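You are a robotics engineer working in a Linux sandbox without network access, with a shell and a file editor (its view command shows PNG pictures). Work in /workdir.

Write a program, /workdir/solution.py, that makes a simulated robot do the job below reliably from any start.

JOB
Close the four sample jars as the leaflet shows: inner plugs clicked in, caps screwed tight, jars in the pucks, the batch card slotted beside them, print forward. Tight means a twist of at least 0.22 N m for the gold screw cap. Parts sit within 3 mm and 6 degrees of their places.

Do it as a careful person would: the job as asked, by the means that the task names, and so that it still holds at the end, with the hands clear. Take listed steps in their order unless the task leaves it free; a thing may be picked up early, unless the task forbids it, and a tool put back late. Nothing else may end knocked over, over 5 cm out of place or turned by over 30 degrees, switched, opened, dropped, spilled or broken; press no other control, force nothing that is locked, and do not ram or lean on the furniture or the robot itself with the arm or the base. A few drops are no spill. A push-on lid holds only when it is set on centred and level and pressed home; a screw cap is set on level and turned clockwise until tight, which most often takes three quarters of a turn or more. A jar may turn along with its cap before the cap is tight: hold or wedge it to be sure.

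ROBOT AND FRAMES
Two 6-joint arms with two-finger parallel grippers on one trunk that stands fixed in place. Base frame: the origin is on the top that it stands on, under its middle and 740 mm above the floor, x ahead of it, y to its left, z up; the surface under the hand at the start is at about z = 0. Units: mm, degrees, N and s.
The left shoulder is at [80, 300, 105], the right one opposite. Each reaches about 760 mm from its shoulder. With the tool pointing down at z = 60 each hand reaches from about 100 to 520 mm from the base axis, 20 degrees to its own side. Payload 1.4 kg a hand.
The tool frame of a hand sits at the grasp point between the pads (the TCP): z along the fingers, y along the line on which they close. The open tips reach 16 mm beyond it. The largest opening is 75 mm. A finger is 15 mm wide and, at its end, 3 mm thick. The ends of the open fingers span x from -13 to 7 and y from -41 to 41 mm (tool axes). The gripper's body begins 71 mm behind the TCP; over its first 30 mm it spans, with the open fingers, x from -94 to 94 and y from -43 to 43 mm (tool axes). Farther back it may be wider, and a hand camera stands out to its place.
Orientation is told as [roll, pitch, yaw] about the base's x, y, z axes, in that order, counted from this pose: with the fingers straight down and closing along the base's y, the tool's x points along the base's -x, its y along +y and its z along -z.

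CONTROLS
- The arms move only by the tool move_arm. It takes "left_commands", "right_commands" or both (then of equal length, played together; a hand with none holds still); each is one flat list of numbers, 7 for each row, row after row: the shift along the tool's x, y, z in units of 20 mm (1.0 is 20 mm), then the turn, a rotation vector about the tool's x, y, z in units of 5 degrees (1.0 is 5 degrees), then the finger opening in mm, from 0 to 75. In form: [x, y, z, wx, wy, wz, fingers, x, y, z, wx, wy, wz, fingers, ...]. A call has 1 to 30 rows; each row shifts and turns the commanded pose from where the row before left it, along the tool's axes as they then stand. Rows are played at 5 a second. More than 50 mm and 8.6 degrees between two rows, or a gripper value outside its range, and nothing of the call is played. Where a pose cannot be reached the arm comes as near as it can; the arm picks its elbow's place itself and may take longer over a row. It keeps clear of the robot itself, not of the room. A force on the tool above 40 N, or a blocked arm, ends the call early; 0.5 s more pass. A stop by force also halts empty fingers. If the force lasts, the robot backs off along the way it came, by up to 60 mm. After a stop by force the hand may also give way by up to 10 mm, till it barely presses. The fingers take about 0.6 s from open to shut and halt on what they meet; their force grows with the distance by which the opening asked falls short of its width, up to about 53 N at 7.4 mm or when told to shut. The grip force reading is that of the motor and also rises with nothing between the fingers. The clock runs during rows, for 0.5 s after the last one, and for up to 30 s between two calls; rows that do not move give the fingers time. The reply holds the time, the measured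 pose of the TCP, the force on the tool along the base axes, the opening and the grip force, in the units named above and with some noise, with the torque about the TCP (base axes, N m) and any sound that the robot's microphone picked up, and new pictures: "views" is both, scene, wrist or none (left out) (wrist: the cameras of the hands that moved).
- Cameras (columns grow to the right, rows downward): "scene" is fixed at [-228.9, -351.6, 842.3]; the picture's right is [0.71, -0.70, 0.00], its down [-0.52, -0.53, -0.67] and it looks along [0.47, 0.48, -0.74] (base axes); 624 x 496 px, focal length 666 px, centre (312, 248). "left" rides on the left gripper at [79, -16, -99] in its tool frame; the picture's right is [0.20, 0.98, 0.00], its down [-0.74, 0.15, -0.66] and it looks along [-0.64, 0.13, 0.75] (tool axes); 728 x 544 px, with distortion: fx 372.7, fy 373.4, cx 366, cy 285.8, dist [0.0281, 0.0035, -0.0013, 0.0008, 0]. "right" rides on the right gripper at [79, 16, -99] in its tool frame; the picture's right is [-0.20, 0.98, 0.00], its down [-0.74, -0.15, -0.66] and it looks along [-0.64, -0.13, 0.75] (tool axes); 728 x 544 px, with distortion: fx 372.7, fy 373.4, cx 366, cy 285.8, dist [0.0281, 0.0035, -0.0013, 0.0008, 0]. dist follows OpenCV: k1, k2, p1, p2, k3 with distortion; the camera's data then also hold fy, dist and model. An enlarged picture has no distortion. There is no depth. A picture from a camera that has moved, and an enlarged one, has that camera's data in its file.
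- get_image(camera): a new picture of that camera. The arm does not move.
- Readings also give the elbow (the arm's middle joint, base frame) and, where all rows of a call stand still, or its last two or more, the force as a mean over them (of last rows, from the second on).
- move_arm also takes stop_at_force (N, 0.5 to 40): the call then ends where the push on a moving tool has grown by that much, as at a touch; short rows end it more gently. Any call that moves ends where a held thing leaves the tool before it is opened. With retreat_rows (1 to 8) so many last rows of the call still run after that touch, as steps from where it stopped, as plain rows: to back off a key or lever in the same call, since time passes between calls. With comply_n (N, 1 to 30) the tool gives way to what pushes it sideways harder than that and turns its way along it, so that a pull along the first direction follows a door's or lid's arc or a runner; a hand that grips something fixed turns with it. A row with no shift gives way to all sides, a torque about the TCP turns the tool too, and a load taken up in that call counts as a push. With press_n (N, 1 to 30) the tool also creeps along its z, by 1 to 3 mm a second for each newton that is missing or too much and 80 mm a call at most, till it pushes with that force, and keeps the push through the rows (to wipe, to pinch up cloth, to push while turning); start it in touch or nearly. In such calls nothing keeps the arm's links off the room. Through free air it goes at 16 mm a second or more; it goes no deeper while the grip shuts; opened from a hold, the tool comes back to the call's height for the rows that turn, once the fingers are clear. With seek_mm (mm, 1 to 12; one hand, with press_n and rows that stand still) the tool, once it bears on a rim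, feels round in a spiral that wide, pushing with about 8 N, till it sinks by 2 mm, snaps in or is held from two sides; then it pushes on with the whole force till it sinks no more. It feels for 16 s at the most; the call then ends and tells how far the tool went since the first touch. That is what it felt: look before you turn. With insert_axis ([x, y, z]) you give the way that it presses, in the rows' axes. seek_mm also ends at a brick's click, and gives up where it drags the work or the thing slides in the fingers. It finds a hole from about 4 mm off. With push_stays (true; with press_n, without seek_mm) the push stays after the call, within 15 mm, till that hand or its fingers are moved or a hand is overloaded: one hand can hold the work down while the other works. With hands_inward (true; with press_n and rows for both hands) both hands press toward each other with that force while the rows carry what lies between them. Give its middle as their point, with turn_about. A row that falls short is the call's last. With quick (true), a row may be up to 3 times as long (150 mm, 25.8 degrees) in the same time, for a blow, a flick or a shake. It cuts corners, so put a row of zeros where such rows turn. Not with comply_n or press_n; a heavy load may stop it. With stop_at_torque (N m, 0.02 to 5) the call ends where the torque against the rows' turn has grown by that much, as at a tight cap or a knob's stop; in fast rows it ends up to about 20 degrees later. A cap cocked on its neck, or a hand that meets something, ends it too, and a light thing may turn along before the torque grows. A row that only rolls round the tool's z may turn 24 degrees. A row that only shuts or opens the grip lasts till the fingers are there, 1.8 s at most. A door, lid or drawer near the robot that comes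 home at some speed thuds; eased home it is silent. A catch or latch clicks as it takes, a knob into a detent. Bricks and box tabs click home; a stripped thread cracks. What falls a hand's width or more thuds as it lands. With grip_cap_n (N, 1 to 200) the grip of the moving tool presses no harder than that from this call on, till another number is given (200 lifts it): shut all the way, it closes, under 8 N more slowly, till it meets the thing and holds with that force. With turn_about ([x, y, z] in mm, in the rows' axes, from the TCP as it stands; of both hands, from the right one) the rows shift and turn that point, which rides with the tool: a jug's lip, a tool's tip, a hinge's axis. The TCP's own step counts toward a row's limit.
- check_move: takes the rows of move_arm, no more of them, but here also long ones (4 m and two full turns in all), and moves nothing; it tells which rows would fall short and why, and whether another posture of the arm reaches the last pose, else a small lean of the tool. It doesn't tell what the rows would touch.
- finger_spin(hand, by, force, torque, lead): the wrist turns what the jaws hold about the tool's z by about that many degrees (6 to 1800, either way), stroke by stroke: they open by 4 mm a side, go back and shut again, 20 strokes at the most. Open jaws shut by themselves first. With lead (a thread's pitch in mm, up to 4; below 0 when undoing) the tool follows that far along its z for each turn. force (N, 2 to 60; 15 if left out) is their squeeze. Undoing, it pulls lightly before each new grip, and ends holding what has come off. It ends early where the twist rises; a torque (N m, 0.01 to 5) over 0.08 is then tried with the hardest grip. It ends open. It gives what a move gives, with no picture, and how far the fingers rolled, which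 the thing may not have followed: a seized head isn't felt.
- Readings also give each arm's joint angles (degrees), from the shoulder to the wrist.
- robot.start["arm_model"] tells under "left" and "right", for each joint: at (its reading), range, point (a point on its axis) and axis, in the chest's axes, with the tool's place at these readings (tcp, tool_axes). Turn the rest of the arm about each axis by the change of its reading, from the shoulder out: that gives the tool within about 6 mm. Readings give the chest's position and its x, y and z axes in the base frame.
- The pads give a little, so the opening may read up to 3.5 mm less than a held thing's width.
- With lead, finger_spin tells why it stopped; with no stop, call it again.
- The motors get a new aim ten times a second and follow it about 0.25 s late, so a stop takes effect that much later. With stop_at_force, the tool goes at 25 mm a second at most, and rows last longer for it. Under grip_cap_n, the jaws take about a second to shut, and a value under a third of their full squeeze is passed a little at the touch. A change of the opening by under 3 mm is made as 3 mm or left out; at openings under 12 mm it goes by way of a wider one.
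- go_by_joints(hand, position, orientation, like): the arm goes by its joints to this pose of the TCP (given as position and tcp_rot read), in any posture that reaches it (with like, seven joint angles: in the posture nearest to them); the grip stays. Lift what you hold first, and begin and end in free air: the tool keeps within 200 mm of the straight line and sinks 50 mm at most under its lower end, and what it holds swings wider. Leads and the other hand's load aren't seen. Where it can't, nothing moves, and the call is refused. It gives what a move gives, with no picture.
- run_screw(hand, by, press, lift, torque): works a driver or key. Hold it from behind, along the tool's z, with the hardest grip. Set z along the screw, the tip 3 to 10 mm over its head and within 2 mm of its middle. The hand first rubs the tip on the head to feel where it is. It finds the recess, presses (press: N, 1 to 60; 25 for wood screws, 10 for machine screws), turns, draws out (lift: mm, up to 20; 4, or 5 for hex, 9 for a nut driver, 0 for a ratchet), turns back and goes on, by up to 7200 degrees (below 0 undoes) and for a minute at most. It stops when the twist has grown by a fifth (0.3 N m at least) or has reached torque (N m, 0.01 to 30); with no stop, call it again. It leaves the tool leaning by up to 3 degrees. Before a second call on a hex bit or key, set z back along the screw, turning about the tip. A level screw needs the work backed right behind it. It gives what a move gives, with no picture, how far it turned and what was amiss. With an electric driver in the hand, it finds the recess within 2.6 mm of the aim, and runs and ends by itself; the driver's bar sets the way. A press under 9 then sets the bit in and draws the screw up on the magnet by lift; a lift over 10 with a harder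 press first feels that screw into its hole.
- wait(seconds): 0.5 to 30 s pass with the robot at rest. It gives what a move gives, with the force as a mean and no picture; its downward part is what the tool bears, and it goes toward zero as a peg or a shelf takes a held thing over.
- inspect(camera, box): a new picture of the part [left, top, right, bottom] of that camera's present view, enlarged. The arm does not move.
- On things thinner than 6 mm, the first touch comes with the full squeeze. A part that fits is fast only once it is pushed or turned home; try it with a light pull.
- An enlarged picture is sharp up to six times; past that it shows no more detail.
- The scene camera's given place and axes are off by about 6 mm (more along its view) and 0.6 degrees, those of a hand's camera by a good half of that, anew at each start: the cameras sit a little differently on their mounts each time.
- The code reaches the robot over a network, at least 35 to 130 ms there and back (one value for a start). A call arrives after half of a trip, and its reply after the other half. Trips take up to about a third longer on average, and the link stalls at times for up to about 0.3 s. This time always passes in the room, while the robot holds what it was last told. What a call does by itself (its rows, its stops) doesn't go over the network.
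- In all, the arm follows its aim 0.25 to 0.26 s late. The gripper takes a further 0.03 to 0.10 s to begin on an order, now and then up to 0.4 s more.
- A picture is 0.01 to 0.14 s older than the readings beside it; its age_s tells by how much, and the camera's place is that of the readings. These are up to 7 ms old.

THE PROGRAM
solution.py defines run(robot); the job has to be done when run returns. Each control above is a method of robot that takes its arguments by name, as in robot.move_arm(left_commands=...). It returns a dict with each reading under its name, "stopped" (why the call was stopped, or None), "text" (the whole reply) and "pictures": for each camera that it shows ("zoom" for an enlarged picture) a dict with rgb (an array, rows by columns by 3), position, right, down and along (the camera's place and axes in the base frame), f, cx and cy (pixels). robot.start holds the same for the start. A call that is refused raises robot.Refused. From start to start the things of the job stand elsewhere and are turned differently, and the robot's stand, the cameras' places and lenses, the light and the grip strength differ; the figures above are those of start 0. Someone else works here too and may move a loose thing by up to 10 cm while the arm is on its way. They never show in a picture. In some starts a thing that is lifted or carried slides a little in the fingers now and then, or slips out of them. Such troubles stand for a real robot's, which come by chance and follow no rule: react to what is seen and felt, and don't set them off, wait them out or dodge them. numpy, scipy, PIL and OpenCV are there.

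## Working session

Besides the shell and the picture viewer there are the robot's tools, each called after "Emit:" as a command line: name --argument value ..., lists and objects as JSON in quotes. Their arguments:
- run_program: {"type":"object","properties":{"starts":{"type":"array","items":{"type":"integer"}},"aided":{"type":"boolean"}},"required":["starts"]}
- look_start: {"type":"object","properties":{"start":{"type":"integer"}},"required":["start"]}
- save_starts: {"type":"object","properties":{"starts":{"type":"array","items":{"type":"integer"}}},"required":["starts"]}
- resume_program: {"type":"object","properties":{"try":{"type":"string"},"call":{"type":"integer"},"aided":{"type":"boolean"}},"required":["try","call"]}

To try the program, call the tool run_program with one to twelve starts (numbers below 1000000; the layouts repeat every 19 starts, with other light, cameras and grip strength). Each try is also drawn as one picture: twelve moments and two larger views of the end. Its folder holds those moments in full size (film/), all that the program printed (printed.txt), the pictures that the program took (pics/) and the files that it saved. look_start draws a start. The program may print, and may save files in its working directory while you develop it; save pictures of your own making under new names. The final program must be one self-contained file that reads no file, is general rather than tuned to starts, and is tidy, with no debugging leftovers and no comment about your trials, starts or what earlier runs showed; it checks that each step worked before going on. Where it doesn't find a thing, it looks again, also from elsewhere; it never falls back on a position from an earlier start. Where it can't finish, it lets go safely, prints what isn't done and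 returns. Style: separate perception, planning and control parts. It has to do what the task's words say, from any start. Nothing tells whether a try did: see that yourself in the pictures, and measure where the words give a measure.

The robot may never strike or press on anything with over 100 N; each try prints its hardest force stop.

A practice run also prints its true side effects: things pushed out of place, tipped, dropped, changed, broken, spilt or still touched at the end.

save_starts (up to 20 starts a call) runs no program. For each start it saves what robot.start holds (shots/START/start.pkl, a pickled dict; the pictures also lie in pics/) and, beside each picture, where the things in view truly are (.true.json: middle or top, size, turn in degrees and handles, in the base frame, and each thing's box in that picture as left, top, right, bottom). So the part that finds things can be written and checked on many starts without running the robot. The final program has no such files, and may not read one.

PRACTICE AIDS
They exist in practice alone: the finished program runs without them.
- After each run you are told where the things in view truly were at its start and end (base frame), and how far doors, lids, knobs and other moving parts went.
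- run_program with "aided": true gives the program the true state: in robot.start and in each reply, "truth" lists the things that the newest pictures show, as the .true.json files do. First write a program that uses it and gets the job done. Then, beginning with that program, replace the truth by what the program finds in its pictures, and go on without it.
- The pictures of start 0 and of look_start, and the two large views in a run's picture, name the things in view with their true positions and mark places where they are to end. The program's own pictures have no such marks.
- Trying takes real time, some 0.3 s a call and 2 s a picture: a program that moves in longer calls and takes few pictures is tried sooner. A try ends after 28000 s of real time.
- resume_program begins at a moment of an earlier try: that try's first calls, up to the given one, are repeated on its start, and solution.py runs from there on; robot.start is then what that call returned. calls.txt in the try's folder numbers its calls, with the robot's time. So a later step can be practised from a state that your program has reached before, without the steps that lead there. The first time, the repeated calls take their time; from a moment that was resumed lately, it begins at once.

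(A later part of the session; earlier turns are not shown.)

```bash
cd /workdir && cat src/10_geometry.py src/30_parts.py
```

```text
import contextlib
import copy
import itertools
import math
from dataclasses import dataclass, field

import cv2
import numpy as np
from scipy.ndimage import gaussian_filter1d, map_coordinates, maximum_filter
from scipy.spatial.transform import Rotation

# =============================================================================
# Geometry (mm and degrees; a pose is a 4 x 4 matrix, a twist is shift + turn)
# =============================================================================

UP = np.array([0.0, 0.0, 1.0])
FINGERS_DOWN = np.diag([-1.0, 1.0, -1.0])


def turn(vector):
    """Rotation matrix of a rotation vector."""
    return cv2.Rodrigues(np.radians(np.asarray(vector, float)))[0]


def turn_vector(matrix):
    return np.degrees(Rotation.from_matrix(matrix).as_rotvec())


def pose(position=(0, 0, 0), rotation=None):
    result = np.eye(4)
    result[:3, 3] = position
    if rotation is not None:
        result[:3, :3] = rotation
    return result


def inverse(a):
    return pose(-a[:3, :3].T @ a[:3, 3], a[:3, :3].T)


def apply(a, points):
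    return np.asarray(points, float) @ a[:3, :3].T + a[:3, 3]


def shifted(a, shift):
    return pose(a[:3, 3] + shift, a[:3, :3])


def raised(a, height):
    return shifted(a, height * UP)


def twist_pose(twist):
    return pose(twist[:3], turn(twist[3:]))


def twist_between(a, b):
    """The twist, in the axes of pose a, that leads to pose b."""
    step = inverse(a) @ b
    return np.r_[step[:3, 3], turn_vector(step[:3, :3])]


def distance_and_angle(a, b):
    twist = twist_between(a, b)
    return np.linalg.norm(twist[:3]), np.linalg.norm(twist[3:])


def twist_transfer(a):
    """Matrix that rewrites a small twist of frame a as one of its parent frame."""
    rotation = a[:3, :3]
    result = np.zeros((6, 6))
    result[:3, :3] = result[3:, 3:] = rotation
    result[:3, 3:] = np.radians(np.cross(a[:3, 3], rotation.T).T)
    return result


def turned_about(a, point, vector):
    """Pose a, turned about a point; the point and the rotation vector are in the parent frame."""
    rotation = turn(vector)
    return pose(point + rotation @ (a[:3, 3] - point), rotation @ a[:3, :3])


def hand_rotation(heading, lean):
    """Fingers down, hand turned to a heading, fingertips swung forward by the lean."""
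    return turn([0, 0, heading]) @ turn([0, -lean, 0]) @ FINGERS_DOWN


def bearing(vector):
    return math.degrees(math.atan2(vector[1], vector[0]))


def direction(angle):
    return np.array([math.cos(math.radians(angle)), math.sin(math.radians(angle)), 0.0])


def wrapped(angle):
    return (angle + 180.0) % 360.0 - 180.0


def tilt_of(a):
    return math.degrees(math.acos(np.clip(a[2, 2], -1, 1)))


def levelled(a, height):
    """Pose a set upright, with its origin at a height."""
    return pose([a[0, 3], a[1, 3], height], turn([0, 0, bearing(a[:3, 0])]))


def gap(a, b):
    """Horizontal distance between two points."""
    return math.hypot(a[0] - b[0], a[1] - b[1])


def distances_to_segment(points, first, last):
    share = np.clip((points - first) @ (last - first) / ((last - first) @ (last - first)), 0, 1)
    return np.linalg.norm(points - first - share[:, None] * (last - first), axis=1)


def spread(*deviations):
    """Covariance with these standard deviations."""
    return np.diag(np.square(np.array(deviations, float)))


class Kinematics:
    """Forward and inverse kinematics of one arm, from the robot's own description."""

    JOINTS = [0, 1, 3, 4, 5, 6]

    def __init__(self, start, side):
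        model = start["arm_model"][side]
        chest = pose(start["chest position"], np.array(start["chest axes"]).T)
        self.zero = np.array(model["at"])[self.JOINTS]
        self.limits = np.array(model["range"])[self.JOINTS]
        self.points = apply(chest, np.array(model["point"])[self.JOINTS])
        axes = np.array(model["axis"])[self.JOINTS] @ chest[:3, :3].T
        self.axes = axes / np.linalg.norm(axes, axis=1)[:, None]
        tool_axes = Rotation.from_matrix(np.array(model["tool_axes"]).T).as_matrix()
        self.tool = chest @ pose(model["tcp"], tool_axes)
        self.base = self.points[0] * [1, 1, 0]
        self._measure_links()

    def _measure_links(self):
        """Link geometry in a reference posture: arm pointing ahead, wrist not swung aside."""
        self.reference = self.zero.copy()
        self.reference[0] -= (bearing(self.axes[1]) - 90.0) / self.axes[0, 2]
        self.reference[4] = self.limits[4].mean()
        tool, points, axes = self.chain(self.reference)
        centre = points[5] + axes[5] * ((points[4] - points[5]) @ axes[5])
        self.wrist_in_tool = apply(inverse(tool), centre)
        self.wrist_axes = np.array([axes[4], axes[1], np.cross(axes[4], axes[1])]).T
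        self.roll_sign = np.sign(axes[5] @ self.wrist_axes[:, 2])
        self.reference_rotation = tool[:3, :3]
        plane = [complex(p[2], p[0] - self.base[0]) for p in (*points[1:4], centre)]
        self.shoulder, self.links = plane[0], np.diff(plane)

    def chain(self, angles):
        """The tool's pose, and a point on and the direction of each joint's axis."""
        moved, points, axes = np.eye(4), [], []
        for point, axis, change in zip(self.points, self.axes, angles - self.zero):
            points.append(apply(moved, point))
            axes.append(moved[:3, :3] @ axis)
            moved = moved @ turned_about(np.eye(4), point, axis * change)
        return moved @ self.tool, np.array(points), np.array(axes)

    def solve(self, tool, zero_errors=0.0):
        """Joint angles for a tool pose (elbow up), and how many degrees they keep from their limits."""
        centre = apply(tool, self.wrist_in_tool) - self.base
        swing = bearing(centre)
        wrist = self.wrist_axes.T @ turn([0, 0, -swing]) @ tool[:3, :3] @ self.reference_rotation.T @ self.wrist_axes
        pitch = math.atan2(wrist[0, 2], wrist[2, 2])
        aside = math.asin(np.clip(-wrist[1, 2], -1, 1))
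        roll = math.atan2(wrist[1, 0], wrist[1, 1])
        reach = complex(centre[2], math.hypot(centre[0], centre[1])) - self.shoulder - self.links[2] * np.exp(1j * pitch)
        upper, fore = abs(self.links[0]), abs(self.links[1])
        cosine = (abs(reach) ** 2 - upper ** 2 - fore ** 2) / (2 * upper * fore)
        bend = math.acos(np.clip(cosine, -1, 1))
        upper_angle = np.angle(reach) - math.atan2(fore * math.sin(bend), upper + fore * math.cos(bend))
        first = upper_angle - np.angle(self.links[0])
        second = upper_angle + bend - np.angle(self.links[1])
        changes = np.degrees([0, first, second - first, pitch - second, aside, roll * self.roll_sign])
        changes[0] = swing * self.axes[0, 2]
        angles = wrapped(self.reference + changes - zero_errors)
        margin = min((angles - self.limits[:, 0]).min(), (self.limits[:, 1] - angles).min(), math.degrees(bend) - 18.0)
        return angles, margin if abs(cosine) <= 1 else -90.0


# ----------------------------------------------------------------- the parts
# A part's frame has its origin in the middle of its underside, z up.

JAR_RADIUS, JAR_HEIGHT = 27.0, 41.0
PLUG_RADIUS, PLUG_HEIGHT, PLUG_FLOOR = 22.3, 7.0, 1.2
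CAP_RADIUS, CAP_HEIGHT = 28.0, 21.0
PEDESTAL_HEIGHT = 20.0
CARD_WIDTH, CARD_HEIGHT, CARD_FOOT = 60.0, 70.0, 12.0
STAND_HEIGHT = 28.0

# The rack's frame: on the table under the middle of the four pucks, x away from its front.
PUCK_PITCH, PUCK_TOP, PUCK_FLOOR = 84.0, 41.0, 30.0
PUCKS = [np.array([0.0, (1.5 - k) * PUCK_PITCH, 0.0]) for k in range(4)]
SLOT, SLOT_TOP, SLOT_HALF = np.array([0.0, -212.0, 0.0]), 27.5, (7.5, 36.0)
PLATE_TOP, RACK_HALF_WIDTH, RACK_ENDS = 6.0, 46.0, (-272.0, 200.0)
STACK_TOP = 80.0

FINGER_TIP = 16.0


def jar_outline(eye):
    """The glass hardly shows, so this is the outline of the cream in it."""
    top = Outline.circle([0, 0, 31.2], 19.0)
    shoulder = Outline.circle([0, 0, 23.4], 22.35).clear_of(eye, [(0, 0, 19.5, 24, 31.2)])
    return Outline.joined([top, shoulder, Outline.circle([0, 0, 9.4], 22.3, -1).facing(eye, 0.35)])


def plug_outline(eye):
    return Outline.joined([Outline.circle([0, 0, PLUG_HEIGHT], PLUG_RADIUS).facing(eye, -1, -0.1),
                           Outline.circle([0, 0, 5.7], PLUG_RADIUS).facing(eye, 0.1),
                           Outline.circle([0, 0, PLUG_HEIGHT], 17.4, 1, 56),
                           Outline.circle([0, 0, PLUG_HEIGHT], 4.2, -1, 16)])


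def cap_outline(eye):
    return Outline.joined([Outline.circle([0, 0, CAP_HEIGHT], 24.55),
                           Outline.circle([0, 0, 20.3], 27.6).facing(eye, -1, 0.0),
                           Outline.circle([0, 0, 16.0], 27.75).facing(eye, 0.35)])


def card_outline(eye, lowest=24.0):
    """Top and side edges of the card's face (x is its normal), down to a height."""
    toward, half = (1.0 if eye[0] > 0 else -1.0), CARD_WIDTH / 2
    edges = [Outline.line([-toward, -half + 1, CARD_HEIGHT], [-toward, half - 1, CARD_HEIGHT], UP, spacing=1.5)]
    for side in (-1, 1):
        face = -toward if eye[1] * side > half else toward
        edges.append(Outline.line([face, side * half, lowest], [face, side * half, CARD_HEIGHT - 1], [0, side, 0], spacing=1.5))
    if lowest < 2:
        edges.append(Outline.line([toward, -half + 1, 0], [toward, half - 1, 0], -UP, spacing=1.5))
    return Outline.joined(edges)


def rack_outline(eye, cylinders=()):
    edges = []
    for puck in PUCKS:
        edges += [Outline.circle(puck + PUCK_TOP * UP, 36.4), Outline.circle(puck + PUCK_TOP * UP, 29.55, count=48),
                  Outline.circle(puck + 39.0 * UP, 27.45)]
    for axis, side in ((0, -1), (0, 1), (1, -1)):
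        outward, along = side * np.eye(3)[axis], np.eye(3)[1 - axis] * (SLOT_HALF[1 - axis] - 2)
        middle = SLOT + outward * SLOT_HALF[axis]
        middle[2] = PLATE_TOP if (eye - middle) @ outward > 0 else SLOT_TOP
        edges.append(Outline.line(middle - along, middle + along, outward, 1))
    return Outline.joined(edges).clear_of(eye, cylinders)


def fingers_outline(opening):
    """The fingers as their own hand's camera sees them, in the tool's frame."""
    edges = []
    for side in (-1, 1):
        def corner(x, thickness, z):
            return np.array([x, side * (opening / 2 + 0.55 + thickness), z])
        slope = [corner(-9.0, 0, 15), corner(-19.55, 0, 3), corner(-35.3, 0, -20)]
        back = [corner(4.65, 2.85, 14), corner(5.55, 6.85, -12.2), corner(6.35, 15.5, -35)]
        edges += [Outline.line(a, b, [-1, 0, 1], 1, 1.7) for a, b in zip(slope, slope[1:])]
        edges += [Outline.line(a, b, [0, side, 0], 1, 1.7) for a, b in zip(back, back[1:])]
        edges.append(Outline.line(corner(4.6, 0.4, FINGER_TIP), corner(4.6, 1.2, FINGER_TIP), UP, 1, 0.2))
    return Outline.joined(edges)


def hand_mask(view, tool_in_camera, opening):
    """The pixels that the hand covers in its own camera's picture, with a small margin."""
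    sections = [(FINGER_TIP, 5, -8, 3.5), (-12, 6, -31, 7.5), (-42, 8, -52, 23), (-72, 8, -60, 30)]
    solids = [[(x, y, z) for x in (-60, 12) for y in np.arange(-70, 71, 20) for z in (-62, -80)]]
    for side in (-1, 1):
        for pair in zip(sections, sections[1:]):
            solids.append([(x, side * (opening / 2 + y), z) for z, back, front, thickness in pair
                           for x, y in ((back, 0), (back, thickness), (front, 0))])
    mask = np.zeros(view.hidden.shape, np.uint8)
    for solid in solids:
        corners = view.pixels(apply(tool_in_camera, solid))
        cv2.fillConvexPoly(mask, cv2.convexHull(corners.round().astype(np.int32)), 1)
    return cv2.dilate(mask, np.ones((9, 9), np.uint8)) > 0


# ------------------------------------------------------------ finding things

WORK_AREA = (30.0, 680.0, -560.0, 760.0)
RACK_AREA = (240.0, 600.0, -420.0, 660.0)


def brightness(colours):
    return np.mean(colours, -1)


def warmth(colours):
    """How much redder than blue, on a log scale, so that a colour cast only shifts it."""
    return np.log((colours[..., 0] + 8.0) / (colours[..., 2] + 8.0))


class TopView:
    """A picture laid onto a level plane; rows run along x, columns along y."""

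    def __init__(self, view, height, area, cell=1.5):
        self.cell = cell
        self.points = np.stack(np.meshgrid(np.arange(area[0], area[1], cell), np.arange(area[2], area[3], cell),
                                           [height], indexing="ij"), -1)[:, :, 0]
        pixels = view.project(self.points).astype(np.float32)
        self.shown = view.shows(pixels)
        self.colour = cv2.GaussianBlur(cv2.remap(view.image, pixels, None, cv2.INTER_LINEAR), (0, 0), 0.6)

    def ring_response(self, rings):
        """How well each cell suits as the centre of these (radius, step) brightness edges."""
        grey = brightness(self.colour)
        slopes = np.stack([cv2.Sobel(grey, cv2.CV_32F, 0, 1), cv2.Sobel(grey, cv2.CV_32F, 1, 0)]) / 8
        slopes *= cv2.erode(self.shown.astype(np.uint8), np.ones((5, 5), np.uint8)) / (np.hypot(*slopes) + 3.0)
        half = int(max(radius for radius, _ in rings) / self.cell) + 4
        offsets = np.mgrid[-half:half + 1, -half:half + 1] * self.cell
        distance = np.hypot(*offsets) + 1e-6
        kernel = sum(step * np.exp(-0.5 * ((distance - radius) / 1.3) ** 2) for radius, step in rings)
        kernel /= np.abs(kernel).sum()
        return sum(cv2.filter2D(s, -1, kernel * o / distance, borderType=cv2.BORDER_CONSTANT)
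                   for s, o in zip(slopes, offsets))

    def peaks(self, response, least, most):
        found = np.argwhere((response == maximum_filter(response, round(20 / self.cell))) & (response > least))
        found = sorted(map(tuple, found), key=lambda cell: -response[cell])
        return [self.points[cell] for cell in found[:most]]


def ring_colours(view, part, radii, height):
    rings = [Outline.circle(height * UP, radius, count=32).points for radius in radii]
    return view.colours(apply(part, np.concatenate(rings)))


def looks_like_jar(view, part, table):
    cream = ring_colours(view, part, (6, 11, 16), 31.5)
    if len(cream) < 30:
        return False
    light = brightness(cream)
    return (0.1 < np.median(warmth(cream)) - warmth(table) < 0.6 and np.median(light) > 1.15 * brightness(table)
            and np.percentile(light, 10) > 0.7 * np.median(light))


def looks_like_plug(view, part, table):
    flange = ring_colours(view, part, (19.8,), PLUG_HEIGHT)
    return (len(flange) >= 10 and abs(np.median(warmth(flange)) - warmth(table) - 0.1) < 0.3
            and np.percentile(brightness(flange), 20) > 1.15 * brightness(table))


def looks_like_cap(view, part, table):
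    top = ring_colours(view, part, (10, 16, 21), 18.0)
    wall = Outline.circle([0, 0, 0], CAP_RADIUS).facing(apply(inverse(part), view.pose[:3, 3]), 0.4).points
    side = view.colours(apply(part, np.concatenate([wall + z * UP for z in (5, 8, 11)])))
    return any(len(gold) >= 15 and np.median(warmth(gold)) - warmth(table) > 0.45 for gold in (top, side))


@dataclass(frozen=True)
class Kind:
    """What is known of a kind of part. Heights over the table are those of its underside."""
    name: str
    count: int
    radius: float
    height: float
    stands_at: float        # where it is laid out
    seat: float             # where it ends up in the rack
    entry: float            # how far over its seat it may first touch
    lowered_to: float       # the height over its seat that the hand aims at to set it down
    proud: float            # how far over its seat it may be then
    seen_within: tuple      # how far aside, how high and how tilted it may seem when seated
    grip_width: float
    grip_opening: float
    grip_force: float
    tips_at: float          # height of the fingertips over its underside
    outline: object
    least_support: float
    looks_right: object = None
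    rings: tuple = ()       # (radius, step) of the edges in its top face
    ring_height: float = 0.0
    first_turn: float = 0.0     # by which the hand that sets it in the rack turns it


JAR = Kind("jar", 4, JAR_RADIUS, JAR_HEIGHT, stands_at=0.0,
           seat=PUCK_FLOOR, entry=12.0, lowered_to=-3.5, proud=5.0, seen_within=(4.0, 6.0, 6.0),
           grip_width=54.0, grip_opening=75.0, grip_force=30.0, tips_at=16.0,
           outline=jar_outline, least_support=0.65, looks_right=looks_like_jar,
           rings=((19.3, -1),), ring_height=31.2)
PLUG = Kind("plug", 4, PLUG_RADIUS, PLUG_HEIGHT, stands_at=PEDESTAL_HEIGHT,
            seat=66.5, entry=4.5, lowered_to=1.0, proud=6.0, seen_within=(2.5, 2.8, 3.0),
            grip_width=44.6, grip_opening=60.0, grip_force=15.0, tips_at=1.5,
            outline=plug_outline, least_support=0.8, looks_right=looks_like_plug,
            rings=((22.5, -1), (17.0, 0.6)), ring_height=PLUG_HEIGHT)
CAP = Kind("cap", 4, CAP_RADIUS, CAP_HEIGHT, stands_at=0.0,
           seat=57.5, entry=16.5, lowered_to=-1.5, proud=5.5, seen_within=(3.5, 6.0, 4.0),
           grip_width=56.0, grip_opening=72.0, grip_force=40.0, tips_at=5.0,
           outline=cap_outline, least_support=0.6, looks_right=looks_like_cap,
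           rings=((28.0, -1), (24.0, 0.5)), ring_height=CAP_HEIGHT, first_turn=60.0)
CARD = Kind("card", 1, 31.0, CARD_HEIGHT, stands_at=CARD_FOOT,
            seat=12.0, entry=15.5, lowered_to=-2.0, proud=4.0, seen_within=(3.0, 3.0, 6.0),
            grip_width=2.0, grip_opening=44.0, grip_force=25.0, tips_at=27.0,
            outline=card_outline, least_support=0.8)
KINDS = (JAR, PLUG, CAP, CARD)


@dataclass(eq=False)
class Thing:
    """A loose part: its kind, where it stands, and how well it was seen there (0 to 1)."""
    kind: object
    pose: np.ndarray
    quality: float

    @property
    def position(self):
        return self.pose[:3, 3]


def table_colour(view):
    """The commonest colour of the work area, which is mostly bare table."""
    top = TopView(view, 0.0, WORK_AREA, 6.0)
    colours = top.colour[top.shown]
    if len(colours) < 20:
        return np.median(view.image.reshape(-1, 3), 0)
    features = np.c_[np.log(brightness(colours) + 8) / 0.25, warmth(colours) / 0.06]
    some = features[::max(1, len(features) // 150)]
    near = np.linalg.norm(features[:, None] - some, axis=2) < 1
    return np.median(colours[near[:, near.sum(0).argmax()]], 0)


def distinct(things, apart=35.0):
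    """Of things seen at one place, the best seen."""
    kept = []
    for thing in sorted(things, key=lambda t: -t.quality):
        if all(gap(thing.position, other.position) > apart for other in kept):
            kept.append(thing)
    return kept


def sighting_quality(view, fit):
    """Near things seen steeply from above are the best known; 0 for those too far off to trust."""
    way = view.pose[:3, 3] - (view.pose @ fit.in_camera)[:3, 3]
    distance = np.linalg.norm(way)
    return fit.support * (1 - distance / 1500) if distance < 520 and way[2] > 0.5 * distance else 0.0


def area_around(point, half):
    return (max(WORK_AREA[0], point[0] - half), min(WORK_AREA[1], point[0] + half),
            max(WORK_AREA[2], point[1] - half), min(WORK_AREA[3], point[1] + half))


def find_round_parts(view, kind, area, height, most=16):
    """All upright parts of a kind that stand at a height in an area of the picture."""
    table, fitter, things = table_colour(view), EdgeFitter(view, kind.outline), []
    top = TopView(view, height + kind.ring_height, area)
    for point in top.peaks(top.ring_response(kind.rings), 0.17, most):
        guess = fitter.search(inverse(view.pose) @ pose([point[0], point[1], height]), (18, 18, 0), 1.5)
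        fit = fitter.refine(guess, spread(3, 3, 1.0, 0.4, 0.4, 0.01), reaches=(4.0, 3.0, 2.0, 1.5))
        found = view.pose @ fit.in_camera
        if fit.good(kind.least_support, 45) and sighting_quality(view, fit) and kind.looks_right(view, found, table):
            things.append(Thing(kind, levelled(found, height), sighting_quality(view, fit)))
    return distinct(things)


def rack_candidate(view, table):
    """The best place for four rings in a row with the black slot at their right end, and its score."""
    top = TopView(view, PUCK_TOP, RACK_AREA, 3.0)
    rings = top.ring_response(((37.0, -1), (28.0, 1)))
    black = top.shown & (brightness(TopView(view, SLOT_TOP - 6, RACK_AREA, 3.0).colour) < 0.45 * brightness(table))
    black = cv2.blur(black.astype(np.float32), (17, 3))
    candidates = []
    for yaw in np.arange(-30.0, 30.1, 1.5):
        def seen_from_middle(field_, place):
            dx, dy, _ = turn([0, 0, yaw]) @ place / top.cell
            return cv2.warpAffine(field_, np.float32([[1, 0, -dy], [0, 1, -dx]]), field_.shape[::-1])
        score = sum(seen_from_middle(rings, puck) for puck in PUCKS) + 0.25 * seen_from_middle(black, SLOT)
        cell = np.unravel_index(score.argmax(), score.shape)
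        candidates.append((score[cell], pose(top.points[cell] * [1, 1, 0], turn([0, 0, yaw]))))
    return max(candidates, key=lambda c: c[0])


def find_rack(view):
    """The rack in the picture of a camera whose tilt is known only to several degrees."""
    table, tilted, guesses = table_colour(view), copy.copy(view), []
    for tilt in itertools.product(np.arange(-7.5, 7.6, 2.5), repeat=2):
        if math.hypot(*tilt) < 8.0:
            tilted.pose = turned_about(view.pose, view.pose[:3, 3], [*tilt, 0])
            score, rack = rack_candidate(tilted, table)
            guesses.append((score, inverse(tilted.pose) @ rack))
    fitter = EdgeFitter(view, rack_outline)
    fits = [fitter.refine(guess, spread(8, 8, 15, 3, 3, 3), reaches=(7.0, 5.0, 5.0, 4.0, 3.0, 2.0, 2.0, 1.5))
            for _, guess in sorted(guesses, key=lambda g: -g[0])[:4]]
    best = max(fits, key=lambda fit: fit.count)
    tops = view.pixels(apply(best.in_camera, np.array(PUCKS) + PUCK_TOP * UP))
    block = view.pixels(apply(best.in_camera, [SLOT + [4.5, y, SLOT_TOP - 4] for y in range(-24, 25, 6)]))
    block = view.sample(block[view.shows(block)])
    if len(block) >= 4:
        in_step = np.median(brightness(block)) < 0.6 * brightness(table)
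    else:
        in_step = view.shows(tops, border=20).all()
    return best if in_step and best.good(0.72, 300) else None


def yellowness(colours, table):
    """Above 1 for the card's yellow, about 0 for the table and the other grey things."""
    return warmth(colours) - warmth(table)


def find_card(view, area):
    """The card in its stand: the upright rectangle that best covers a yellow patch.

    Its x axis points from the face that bears the white bar code label to the plain one.
    """
    table = table_colour(view)
    yellow = (yellowness(view.image, table) > 0.9) & (view.image[..., 1] > 0.7 * view.image[..., 0]) & ~view.hidden
    black = brightness(view.image) < 0.5 * brightness(table)
    top = TopView(view, CARD_FOOT + 48, area, 2.0)
    pixels = np.clip(view.project(top.points), 0, view.size - 1).astype(int)
    patch = cv2.GaussianBlur((yellow[pixels[..., 1], pixels[..., 0]] & top.shown).astype(np.float32), (0, 0), 4.0)

    def grid(ys, zs):
        return np.array([[0, y, z] for y in ys for z in zs], float)
    face = grid(np.linspace(-27.5, 27.5, 9), np.linspace(44, 67, 5))
    beside = np.r_[grid((-34, 34), np.linspace(26, 68, 7)), grid(np.linspace(-28, 28, 9), (76,))]
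    stand = grid(np.linspace(-32, 32, 9), (0, 8))
    shifts = np.array([[x, y, 0] for x in range(-24, 25, 3) for y in range(-24, 25, 3)], float)

    def share(mask, points):
        pixels = view.project(points)
        shown = view.shows(pixels)
        index = np.clip(pixels, 0, view.size - 1).round().astype(int)
        return (mask[index[..., 1], index[..., 0]] & shown).sum(-1) / np.maximum(shown.sum(-1), 0.6 * shown.shape[-1])

    candidates = []
    for point in top.peaks(patch, 0.15, 10):
        places = shifts + [point[0], point[1], CARD_FOOT]
        for yaw in range(-90, 90, 6):
            at = [places[:, None] + points @ turn([0, 0, yaw]).T for points in (face, beside, stand)]
            score = share(yellow, at[0]) - share(yellow, at[1]) + share(black, at[2])
            candidates.append((score.max(), pose(places[score.argmax()], turn([0, 0, yaw]))))
    score, guess = max(candidates, key=lambda c: c[0], default=(0, None))
    if score < 1.15:
        return []
    fitter = EdgeFitter(view, card_outline)
    fit = fitter.refine(inverse(view.pose) @ guess, spread(4, 4, 0.5, 0.3, 0.5, 8), reaches=(7.0, 5.0, 4.0, 3.0, 2.0, 1.5))
    if not fit.good(0.8, 60) or not sighting_quality(view, fit):
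        return []
    found = levelled(view.pose @ fit.in_camera, CARD_FOOT)
    eye = apply(inverse(found), view.pose[:3, 3])
    if abs(eye[0]) < 0.25 * np.linalg.norm(eye):
        return []
    printed = share(~yellow & ~view.hidden, apply(found, grid(range(-16, 17, 2), (26, 28, 30)))) > 0.3
    if printed != (eye[0] < 0):
        found = found @ pose(rotation=turn([0, 0, 180]))
    return [Thing(CARD, found, sighting_quality(view, fit))]
```

```bash
cd /workdir && cat src/20_vision.py src/40_calibration.py src/50_scene.py
```

```text
# =============================================================================
# Perception: pictures, outlines, and fitting one to the other
# =============================================================================

class View:
    """One picture with its lens and the pose that its camera is believed to have."""

    def __init__(self, picture):
        self.rgb = picture["rgb"]
        self.image = cv2.GaussianBlur(self.rgb.astype(np.float32), (0, 0), 0.7)
        self.size = np.array(self.rgb.shape[1::-1])
        self.focal = np.array([picture["f"], picture.get("fy", picture["f"])], float)
        self.centre = np.array([picture["cx"], picture["cy"]]) - 0.5
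        self.distortion = np.array(picture.get("dist", [0] * 5), float)
        axes = np.array([picture["right"], picture["down"], picture["along"]]).T
        self.told_pose = pose(picture["position"], Rotation.from_matrix(axes).as_matrix())
        self.pose = self.told_pose
        self.hidden = np.zeros(self.rgb.shape[:2], bool)

    def pixels(self, local):
        """Pixels of points given in the camera's frame; points behind it land far outside."""
        depth = np.maximum(local[..., 2], 1.0)
        x, y = np.clip(local[..., 0] / depth, -3, 3), np.clip(local[..., 1] / depth, -3, 3)
        k1, k2, p1, p2 = self.distortion[:4]
        r2 = x * x + y * y
        gain = 1 + k1 * r2 + k2 * r2 * r2
        bent = np.stack([x * gain + 2 * p1 * x * y + p2 * (r2 + 2 * x * x),
                         y * gain + p1 * (r2 + 2 * y * y) + 2 * p2 * x * y], -1)
        return np.where(local[..., 2:] > 1.0, bent * self.focal + self.centre, -1e4)

    def project(self, points):
        return self.pixels(apply(inverse(self.pose), points))

    def shows(self, pixels, border=2):
        """Which pixels lie in the picture and are not hidden by the camera's own hand."""
        inside = ((pixels >= border) & (pixels < self.size - 1 - border)).all(-1)
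        index = np.clip(pixels, 0, self.size - 1).astype(int)
        return inside & ~self.hidden[index[..., 1], index[..., 0]]

    def sample(self, pixels):
        flat = pixels.reshape(-1, 2)[:, ::-1].T
        planes = [map_coordinates(self.image[..., c], flat, order=1, mode="nearest") for c in range(3)]
        return np.stack(planes, -1).reshape(pixels.shape[:-1] + (3,))

    def colours(self, points):
        """Colours at those of the points that the picture shows."""
        pixels = self.project(points)
        return self.sample(pixels[self.shows(pixels)])


@dataclass
class Outline:
    """Points on a thing's visible edges.

    `across` points over the edge, along the surface; `step` is +1 where it gets
    brighter that way, -1 where it gets darker and 0 where either may happen.
    """
    points: np.ndarray
    along: np.ndarray
    across: np.ndarray
    step: np.ndarray

    @classmethod
    def joined(cls, parts):
        return cls(*(np.concatenate([getattr(p, name) for p in parts]) for name in cls.__annotations__))

    @classmethod
    def circle(cls, centre, radius, step=0, count=72):
        angles = (np.arange(count) + 0.5) * 2 * np.pi / count
        outward = np.c_[np.cos(angles), np.sin(angles), np.zeros(count)]
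        return cls(np.add(centre, radius * outward), np.cross(UP, outward), outward, np.full(count, step))

    @classmethod
    def line(cls, first, last, across, step=0, spacing=2.5):
        span = np.subtract(last, first)
        count = max(2, round(np.linalg.norm(span) / spacing))
        points = first + np.linspace(0, 1, count)[:, None] * span
        along = np.tile(span / np.linalg.norm(span), (count, 1))
        return cls(points, along, np.tile(np.asarray(across, float), (count, 1)), np.full(count, step))

    def where(self, keep):
        return Outline(self.points[keep], self.along[keep], self.across[keep], self.step[keep])

    def facing(self, eye, low, high=1.0):
        """The points whose `across` is turned toward the eye by a cosine between low and high."""
        toward = (eye - self.points) * [1, 1, 0]
        cosine = (toward * self.across).sum(1) / np.maximum(np.linalg.norm(toward, axis=1), 1e-6)
        return self.where((cosine >= low) & (cosine <= high))

    def clear_of(self, eye, cylinders):
        """The points that no upright cylinder (x, y, radius, bottom, top) hides from the eye."""
        keep = np.ones(len(self.points), bool)
        ray = eye - self.points
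        flat = np.maximum((ray[:, :2] ** 2).sum(1), 1e-6)
        for x, y, radius, bottom, top in cylinders:
            enter, leave = [np.clip((z - self.points[:, 2]) / ray[:, 2], 0, 1) for z in (bottom, top)]
            offset = np.array([x, y]) - self.points[:, :2]
            nearest = np.clip((offset * ray[:, :2]).sum(1) / flat, enter, leave)
            keep &= (np.linalg.norm(offset - nearest[:, None] * ray[:, :2], axis=1) > radius) | (leave <= enter)
        return self.where(keep)


@dataclass
class Fit:
    """A thing's pose in the camera's frame, and how well the picture bears it out."""
    in_camera: np.ndarray
    information: np.ndarray
    support: float
    count: int

    def good(self, support, count):
        return self.support >= support and self.count >= count


class EdgeFitter:
    """Moves an outline until it lies on the edges of a picture."""

    WEAKEST_EDGE = 1.5      # grey levels per pixel
    EDGE_NOISE = 0.35       # pixels
    INDEPENDENT_POINTS = 60

    def __init__(self, view, outline_for):
        """`outline_for(eye)` gives the outline as seen from a point in the thing's own frame."""
        self.view, self.outline_for = view, outline_for

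    def _visible(self, in_camera):
        outline = self.outline_for(inverse(in_camera)[:3, 3])
        outline = outline.where(self.view.shows(self.view.pixels(apply(in_camera, outline.points)), border=4))
        at, ahead, beyond = [self.view.pixels(apply(in_camera, outline.points + 0.1 * offset))
                             for offset in (0.0, outline.along, outline.across)]
        normal = (ahead - at)[:, ::-1] * [1, -1]
        normal /= np.maximum(np.linalg.norm(normal, axis=1), 1e-9)[:, None]
        normal *= np.where(((beyond - at) * normal).sum(1) < 0, -1, 1)[:, None]
        return outline, at, normal

    def _edge_strength(self, outline, at, normal, offsets):
        profile = self.view.sample(at[:, None] + normal[:, None] * offsets[None, :, None])
        spacing = offsets[1] - offsets[0]
        slope = gaussian_filter1d(profile, 0.5 / spacing, axis=1, order=1, mode="nearest") / spacing
        either_way = np.sqrt((slope ** 2).mean(2))
        return np.where(outline.step[:, None] == 0, either_way, slope.mean(2) * outline.step[:, None])

    def _jacobian(self, in_camera, points, normal):
        local = apply(in_camera, points)
        scaled = normal * self.view.focal / local[:, 2:]
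        pull = np.c_[scaled, -(scaled * local[:, :2]).sum(1) / local[:, 2]] @ in_camera[:3, :3]
        return np.c_[pull, np.radians(np.cross(points, pull))]

    def search(self, guess, spans, stride):
        """The best of a grid of shifts of the guess, up to `spans` along the thing's axes."""
        outline, at, normal = self._visible(guess)
        if len(at) < 10:
            return guess
        grid = [np.arange(-(span // stride), span // stride + 1) * stride for span in spans]
        shifts = np.stack(np.meshgrid(*grid), -1).reshape(-1, 3)
        moves = self._jacobian(guess, outline.points, normal)[:, :3] @ shifts.T
        reach = math.ceil(min(np.abs(moves).max(), 60.0)) + 2
        strength = self._edge_strength(outline, at, normal, np.arange(-reach, reach + 0.1, 0.5))
        strength = gaussian_filter1d(strength / (np.abs(strength) + 6.0), 1.5, axis=1)
        index = np.clip(np.round((moves + reach) * 2).astype(int), 0, strength.shape[1] - 1)
        return guess @ pose(shifts[np.take_along_axis(strength, index, 1).sum(0).argmax()])

    def refine(self, guess, covariance, first=None, reaches=(5.0, 4.0, 3.0, 2.0, 2.0, 1.5)):
        """Robust least squares on the edges near the outline; `covariance` is that of the guess."""
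        current = guess if first is None else first
        prior = np.linalg.inv(covariance)
        for reach in reaches:
            outline, at, normal = self._visible(current)
            if len(at) < 10:
                return Fit(guess, np.zeros((6, 6)), 0.0, 0)
            offsets = np.arange(-reach - 0.75, reach + 0.8, 0.25)
            strength = self._edge_strength(outline, at, normal, offsets)
            peak = (strength[:, 1:-1] >= strength[:, :-2]) & (strength[:, 1:-1] > strength[:, 2:])
            merit = np.where(peak, strength[:, 1:-1], 0.0) * np.exp(-0.5 * (offsets[1:-1] / reach) ** 2)
            found = merit.max(1) > self.WEAKEST_EDGE
            miss = offsets[1:-1][merit.argmax(1)]
            jacobian = self._jacobian(current, outline.points, normal)
            worth = found * min(1.0, self.INDEPENDENT_POINTS / max(found.sum(), 1)) / self.EDGE_NOISE ** 2
            back, change = twist_between(current, guess), np.zeros(6)
            for _ in range(4):
                weight = worth / (1 + ((miss - jacobian @ change) / (0.3 * reach)) ** 2)
                information = jacobian.T @ (jacobian * weight[:, None])
                change = np.linalg.solve(information + prior, jacobian.T @ (weight * miss) + prior @ back)
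            current = current @ twist_pose(change)
        close = found & (np.abs(miss - jacobian @ change) < 0.8)
        return Fit(current, information, close.mean(), int(close.sum()))


# ---------------------------------------------- where a hand and its camera truly are

class Calibration:
    """Kalman filter for the difference between an arm's readings and its true pose.

    The state holds the joints' zero errors, their sag under the arm's weight, their
    play, and small twists of the arm's base and of the hand on the wrist.
    """

    ZERO, SAG, PLAY, BASE, HAND = slice(0, 6), slice(6, 9), slice(9, 15), slice(15, 21), slice(21, 27)
    PLAY_DEGREES = np.array([0.12, 0.08, 0.08, 0.15, 0.15, 0.15])

    def __init__(self, kinematics):
        self.kinematics = kinematics
        self.state = np.zeros(27)
        self.state[self.SAG] = 0.35, 0.35, 0.15
        self.covariance = spread(0.5, 0.5, 0.6, 3, 2, 2.5, 0.3, 0.3, 0.3, *self.PLAY_DEGREES,
                                 25, 25, 2.5, 0.3, 0.3, 2.5, 0.6, 0.6, 0.6, 0.4, 0.4, 0.4)
        self.angles = kinematics.zero.copy()

    def _joint_errors(self, angles, state):
        tool, points, axes = self.kinematics.chain(angles)
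        masses = ((points[3], 1.0), ((points[5] + tool[:3, 3]) / 2, 1.0))
        errors = state[self.ZERO] + state[self.PLAY]
        for joint in (1, 2, 3):
            moment = sum(np.cross(at - points[joint], -mass * UP) @ axes[joint] for at, mass in masses)
            errors[joint] += state[self.SAG][joint - 1] * moment / (700.0, 500.0, 150.0)[joint - 1]
        return errors

    def _base(self, state):
        base = pose(self.kinematics.base)
        return base @ twist_pose(state[self.BASE]) @ inverse(base)

    def true_pose(self, reading, state=None):
        state = self.state if state is None else state
        angles = self.kinematics.solve(reading)[0]
        tool = self.kinematics.chain(angles + self._joint_errors(angles, state))[0]
        return self._base(state) @ tool @ twist_pose(state[self.HAND])

    def reading_for(self, tool):
        """The pose that the arm has to read for the hand to be truly at `tool`."""
        reading = tool
        for _ in range(3):
            reading = reading @ inverse(self.true_pose(reading)) @ tool
        return reading

    def posture_for(self, tool):
        """Roughly the joint angles that put the hand truly at `tool`, and their margin."""
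        unbent = inverse(self._base(self.state)) @ tool @ twist_pose(-self.state[self.HAND])
        return self.kinematics.solve(unbent, self.state[self.ZERO])

    def _sensitivity(self, reading):
        here = self.true_pose(reading)
        return np.array([twist_between(here, self.true_pose(reading, self.state + 0.01 * unit)) / 0.01
                         for unit in np.eye(len(self.state))]).T

    def uncertainty(self, reading, place):
        """Covariance of where the hand's camera will see a place, as a twist in that place's axes."""
        sensitivity = twist_transfer(inverse(place) @ self.true_pose(reading)) @ self._sensitivity(reading)
        return sensitivity @ self.covariance @ sensitivity.T

    def moved_to(self, reading):
        """A joint that has turned may lie anywhere in its play again."""
        angles = self.kinematics.solve(reading)[0]
        kept = np.ones(len(self.state))
        kept[self.PLAY] = np.exp(-np.abs(angles - self.angles) / 12.0 - 0.02)
        self.angles = angles
        self.state *= kept
        self.covariance *= np.outer(kept, kept)
        self.covariance[self.PLAY, self.PLAY] += np.diag((1 - kept[self.PLAY] ** 2) * self.PLAY_DEGREES ** 2)

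    def learn(self, reading, place, in_tool, information, least_error):
        """Take in that a known place was seen at a pose in the tool's frame.

        `information` is that of the fit and `least_error` the covariance of what a fit
        cannot tell, both in the place's axes.
        """
        information = information - information @ np.linalg.solve(information + np.linalg.inv(least_error), information)
        transfer = twist_transfer(inverse(in_tool))
        information = transfer.T @ information @ transfer
        prior, weight = self.state.copy(), np.linalg.inv(self.covariance)
        for _ in range(3):
            sensitivity = self._sensitivity(reading)
            miss = twist_between(self.true_pose(reading), place @ inverse(in_tool))
            self.covariance = np.linalg.inv(weight + sensitivity.T @ information @ sensitivity)
            self.state = self.state + self.covariance @ (sensitivity.T @ information @ miss + weight @ (prior - self.state))


class HandView(View):
    """A picture of a hand's camera, placed in the world by that arm's calibration."""

    def __init__(self, picture, calibration, reading, tool_in_camera, width):
        super().__init__(picture)
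        self.calibration, self.reading, self.tool_in_camera = calibration, reading, tool_in_camera
        self.hidden = hand_mask(self, tool_in_camera, width)
        self._place_camera()

    def _place_camera(self):
        self.tool = self.calibration.true_pose(self.reading)
        self.pose = self.tool @ inverse(self.tool_in_camera)

    def in_tool(self, fit):
        return inverse(self.tool_in_camera) @ fit.in_camera

    def measure(self, outline_for, place, slack, focus=(0, 0, 0)):
        """Fit a thing that stands about `slack` (deviations of a twist) from a place."""
        deviations = np.sqrt(np.diag(self.calibration.uncertainty(self.reading, place @ pose(focus))))
        spans = np.clip(3 * np.hypot(deviations[:3], slack[:3]), 2.0, 24.0)
        covariance = 4 * self.calibration.uncertainty(self.reading, place) + spread(*slack)
        fitter, guess = EdgeFitter(self, outline_for), inverse(self.pose) @ place
        return fitter.refine(guess, covariance, fitter.search(guess, spans, spans.max() / 8))

    def measure_held(self, outline_for, in_tool, slack):
        """Fit a thing that the fingers hold: at a pose in the tool's frame, or slid by about `slack`."""
        fitter, guess, spans = EdgeFitter(self, outline_for), self.tool_in_camera @ in_tool, 2.5 * np.array(slack[:3])
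        unmoved = fitter.refine(guess, spread(*slack) / 9.0, reaches=(3.0, 2.0, 2.0, 1.5))
        slid = fitter.refine(guess, spread(*slack), fitter.search(guess, spans, spans.max() / 8))
        return slid if slid.count > 1.08 * unmoved.count else unmoved

    def trust(self, fit, place, least_error, focus=(0, 0, 0)):
        """Correct the arm's calibration, given that the fitted thing truly stands at a place."""
        focus = pose(focus)
        transfer = twist_transfer(focus)
        self.calibration.learn(self.reading, place @ focus, self.in_tool(fit) @ focus,
                               transfer.T @ fit.information @ transfer, spread(*least_error))
        self._place_camera()


# ------------------------------------------------------------ what is where

# What a fit cannot tell of a thing's pose. A loose thing may stand anywhere, but stands upright.
RACK_ERROR = (0.15, 0.15, 0.25, 0.1, 0.1, 0.05)
STANDING_ERROR = (1e3, 1e3, 0.6, 0.8, 0.8, 1e3)
CARD_ERROR = (1e3, 1e3, 0.8, 2.0, 1e3, 1e3)


def cylinders_around(kind, part):
    """Upright cylinders (x, y, radius, top) that hold a part."""
    top = part[2, 3] + kind.height
    if kind is CARD:
        return [(*apply(part, [0, y, 0])[:2], 5.0, top) for y in range(-27, 28, 6)]
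    return [(*part[:2, 3], kind.radius, top)]


def cylinders_under(kind, part):
    """The same for what a part is laid out on: the card's stand, a plug's corner of its board."""
    if kind is CARD:
        return [(*apply(part, [0, y, 0])[:2], 25.0, STAND_HEIGHT) for y in (-24, 0, 24)]
    return [(*part[:2, 3], 47.0, PEDESTAL_HEIGHT)] if part[2, 3] == PEDESTAL_HEIGHT else []


class Scene:
    """The rack, what has been put into it, and the loose things around it."""

    def __init__(self):
        self.rack = None
        self.things = []
        self.seated = []        # (kind, index of its place in the rack)
        self.emptied = []       # cylinders around the stands that parts were taken from

    def of_kind(self, kind):
        return [thing for thing in self.things if thing.kind is kind]

    def unaccounted(self, kind):
        return kind.count - len(self.of_kind(kind)) - sum(each is kind for each, _ in self.seated)

    def seat(self, kind, index):
        """Where a part belongs; the card's print then faces the rack's front."""
        return self.rack @ pose((SLOT if kind is CARD else PUCKS[index]) + kind.seat * UP)

    def on_rack(self, point, border=0.0):
        x, y, _ = apply(inverse(self.rack), point)
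        return abs(x) < RACK_HALF_WIDTH + border and RACK_ENDS[0] - border < y < RACK_ENDS[1] + border

    def obstacles(self, but=None):
        """Upright cylinders (x, y, radius, top) around everything, except what stands at one place."""
        groups = [(thing.position, cylinders_around(thing.kind, thing.pose) + cylinders_under(thing.kind, thing.pose))
                  for thing in self.things]
        groups += [(self.seat(*each)[:3, 3], cylinders_around(each[0], raised(self.seat(*each), 2.0))) for each in self.seated]
        groups += [(cylinder[:2], [cylinder]) for cylinder in self.emptied]
        if self.rack is not None:
            groups += [(centre, [(*centre[:2], 44.0, PUCK_TOP)]) for centre in apply(self.rack, PUCKS)]
            block = apply(self.rack, [SLOT + [0, y, 0] for y in range(-28, 29, 14)])
            groups.append((block[2], [(x, y, 10.0, SLOT_TOP) for x, y, _ in block]))
        kept = [cylinder for centre, group in groups if but is None or gap(centre, but) > 20.0 for cylinder in group]
        return np.array(kept).reshape(-1, 4)

    # ---- the rack as the landmark of both hands

    def acquire(self, view):
        """Search the whole picture for the rack; its first sighting fixes the world's frame."""
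        fit = find_rack(view)
        if fit and self.rack is None:
            seen = view.pose @ fit.in_camera
            upright = turn_vector(levelled(seen, 0.0)[:3, :3] @ seen[:3, :3].T)
            self.rack = levelled(turned_about(seen, view.tool[:3, 3], upright), 0.0)
        if fit:
            view.trust(fit, self.rack, RACK_ERROR)
        return fit is not None

    def locate(self, view, in_the_way=()):
        """Correct an arm's calibration by the part of the rack that its camera sees."""
        cylinders = [(*PUCKS[index][:2], CAP_RADIUS + 1, PUCK_FLOOR + 1, kind.seat + kind.height + 2)
                     for kind, index in self.seated if kind is not CARD]
        for thing in [*self.things, *in_the_way]:
            part = inverse(self.rack) @ thing.pose
            cylinders += [(x, y, radius + 2, part[2, 3] - 2, top + 2) for x, y, radius, top in cylinders_around(thing.kind, part)]
        middle = apply(inverse(self.rack), view.tool[:3, 3])
        focus = min(PUCKS + [SLOT], key=lambda place: gap(place, middle)) + PUCK_TOP * UP
        fit = view.measure(lambda eye: rack_outline(eye, cylinders), self.rack, (0.5, 0.5, 0.5, 0.2, 0.2, 0.2), focus)
        if fit.good(0.6, 70):
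            view.trust(fit, self.rack, RACK_ERROR, focus)
        return fit.good(0.6, 70)

    # ---- loose things

    def take_in(self, view):
        """Note the loose things that a picture shows."""
        area, seen = area_around(view.pose[:3, 3], 450.0), []
        for kind in KINDS:
            if sum(each is kind for each, _ in self.seated) == kind.count:
                continue
            if kind is CARD:
                seen += find_card(view, area)
            else:
                seen += [thing for height in {kind.stands_at, 0.0} for thing in find_round_parts(view, kind, area, height)]
        self.things = distinct(self.things + [thing for thing in seen if not self.on_rack(thing.position)])

    def confirm(self, view, thing):
        """Measure a thing from close by; tells whether it is still about where it was."""
        card = thing.kind is CARD
        fit = view.measure(thing.kind.outline, thing.pose, (3, 3, 0.3, 0.2, 1.5, 4) if card else (3, 3, 0.3, 0.2, 0.2, 0.01))
        if not fit.good(thing.kind.least_support - 0.1, 30):
            return False
        height = thing.position[2]
        view.trust(fit, levelled(view.pose @ fit.in_camera, height), CARD_ERROR if card else STANDING_ERROR)
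        thing.pose = levelled(view.pose @ fit.in_camera, height)
        return True

    def measure_seated(self, view, kind, index):
        """The pose of the part that lies at or about a place in the rack, or None if none shows there."""
        yaw = 2.0 if kind is CARD else 0.01
        snug, loose = (view.measure(kind.outline, self.seat(kind, index), (*[shift] * 3, tilt, tilt, yaw))
                       for shift, tilt in ((0.8, 1.0), (3.0, 6.0)))
        fit = loose if loose.count > 1.08 * snug.count else snug
        return view.pose @ fit.in_camera if fit.good(kind.least_support - 0.1, 30) else None

    def lies_well(self, part, kind, index):
        """Whether a measured part is level and down at its place, as far as a picture can tell."""
        seat, (aside, above, tilt) = self.seat(kind, index), kind.seen_within
        return gap(part[:3, 3], seat[:3, 3]) < aside and part[2, 3] < seat[2, 3] + above and tilt_of(part) < tilt

    def take_away(self, thing):
        self.things.remove(thing)
        self.emptied += cylinders_under(thing.kind, thing.pose)
```

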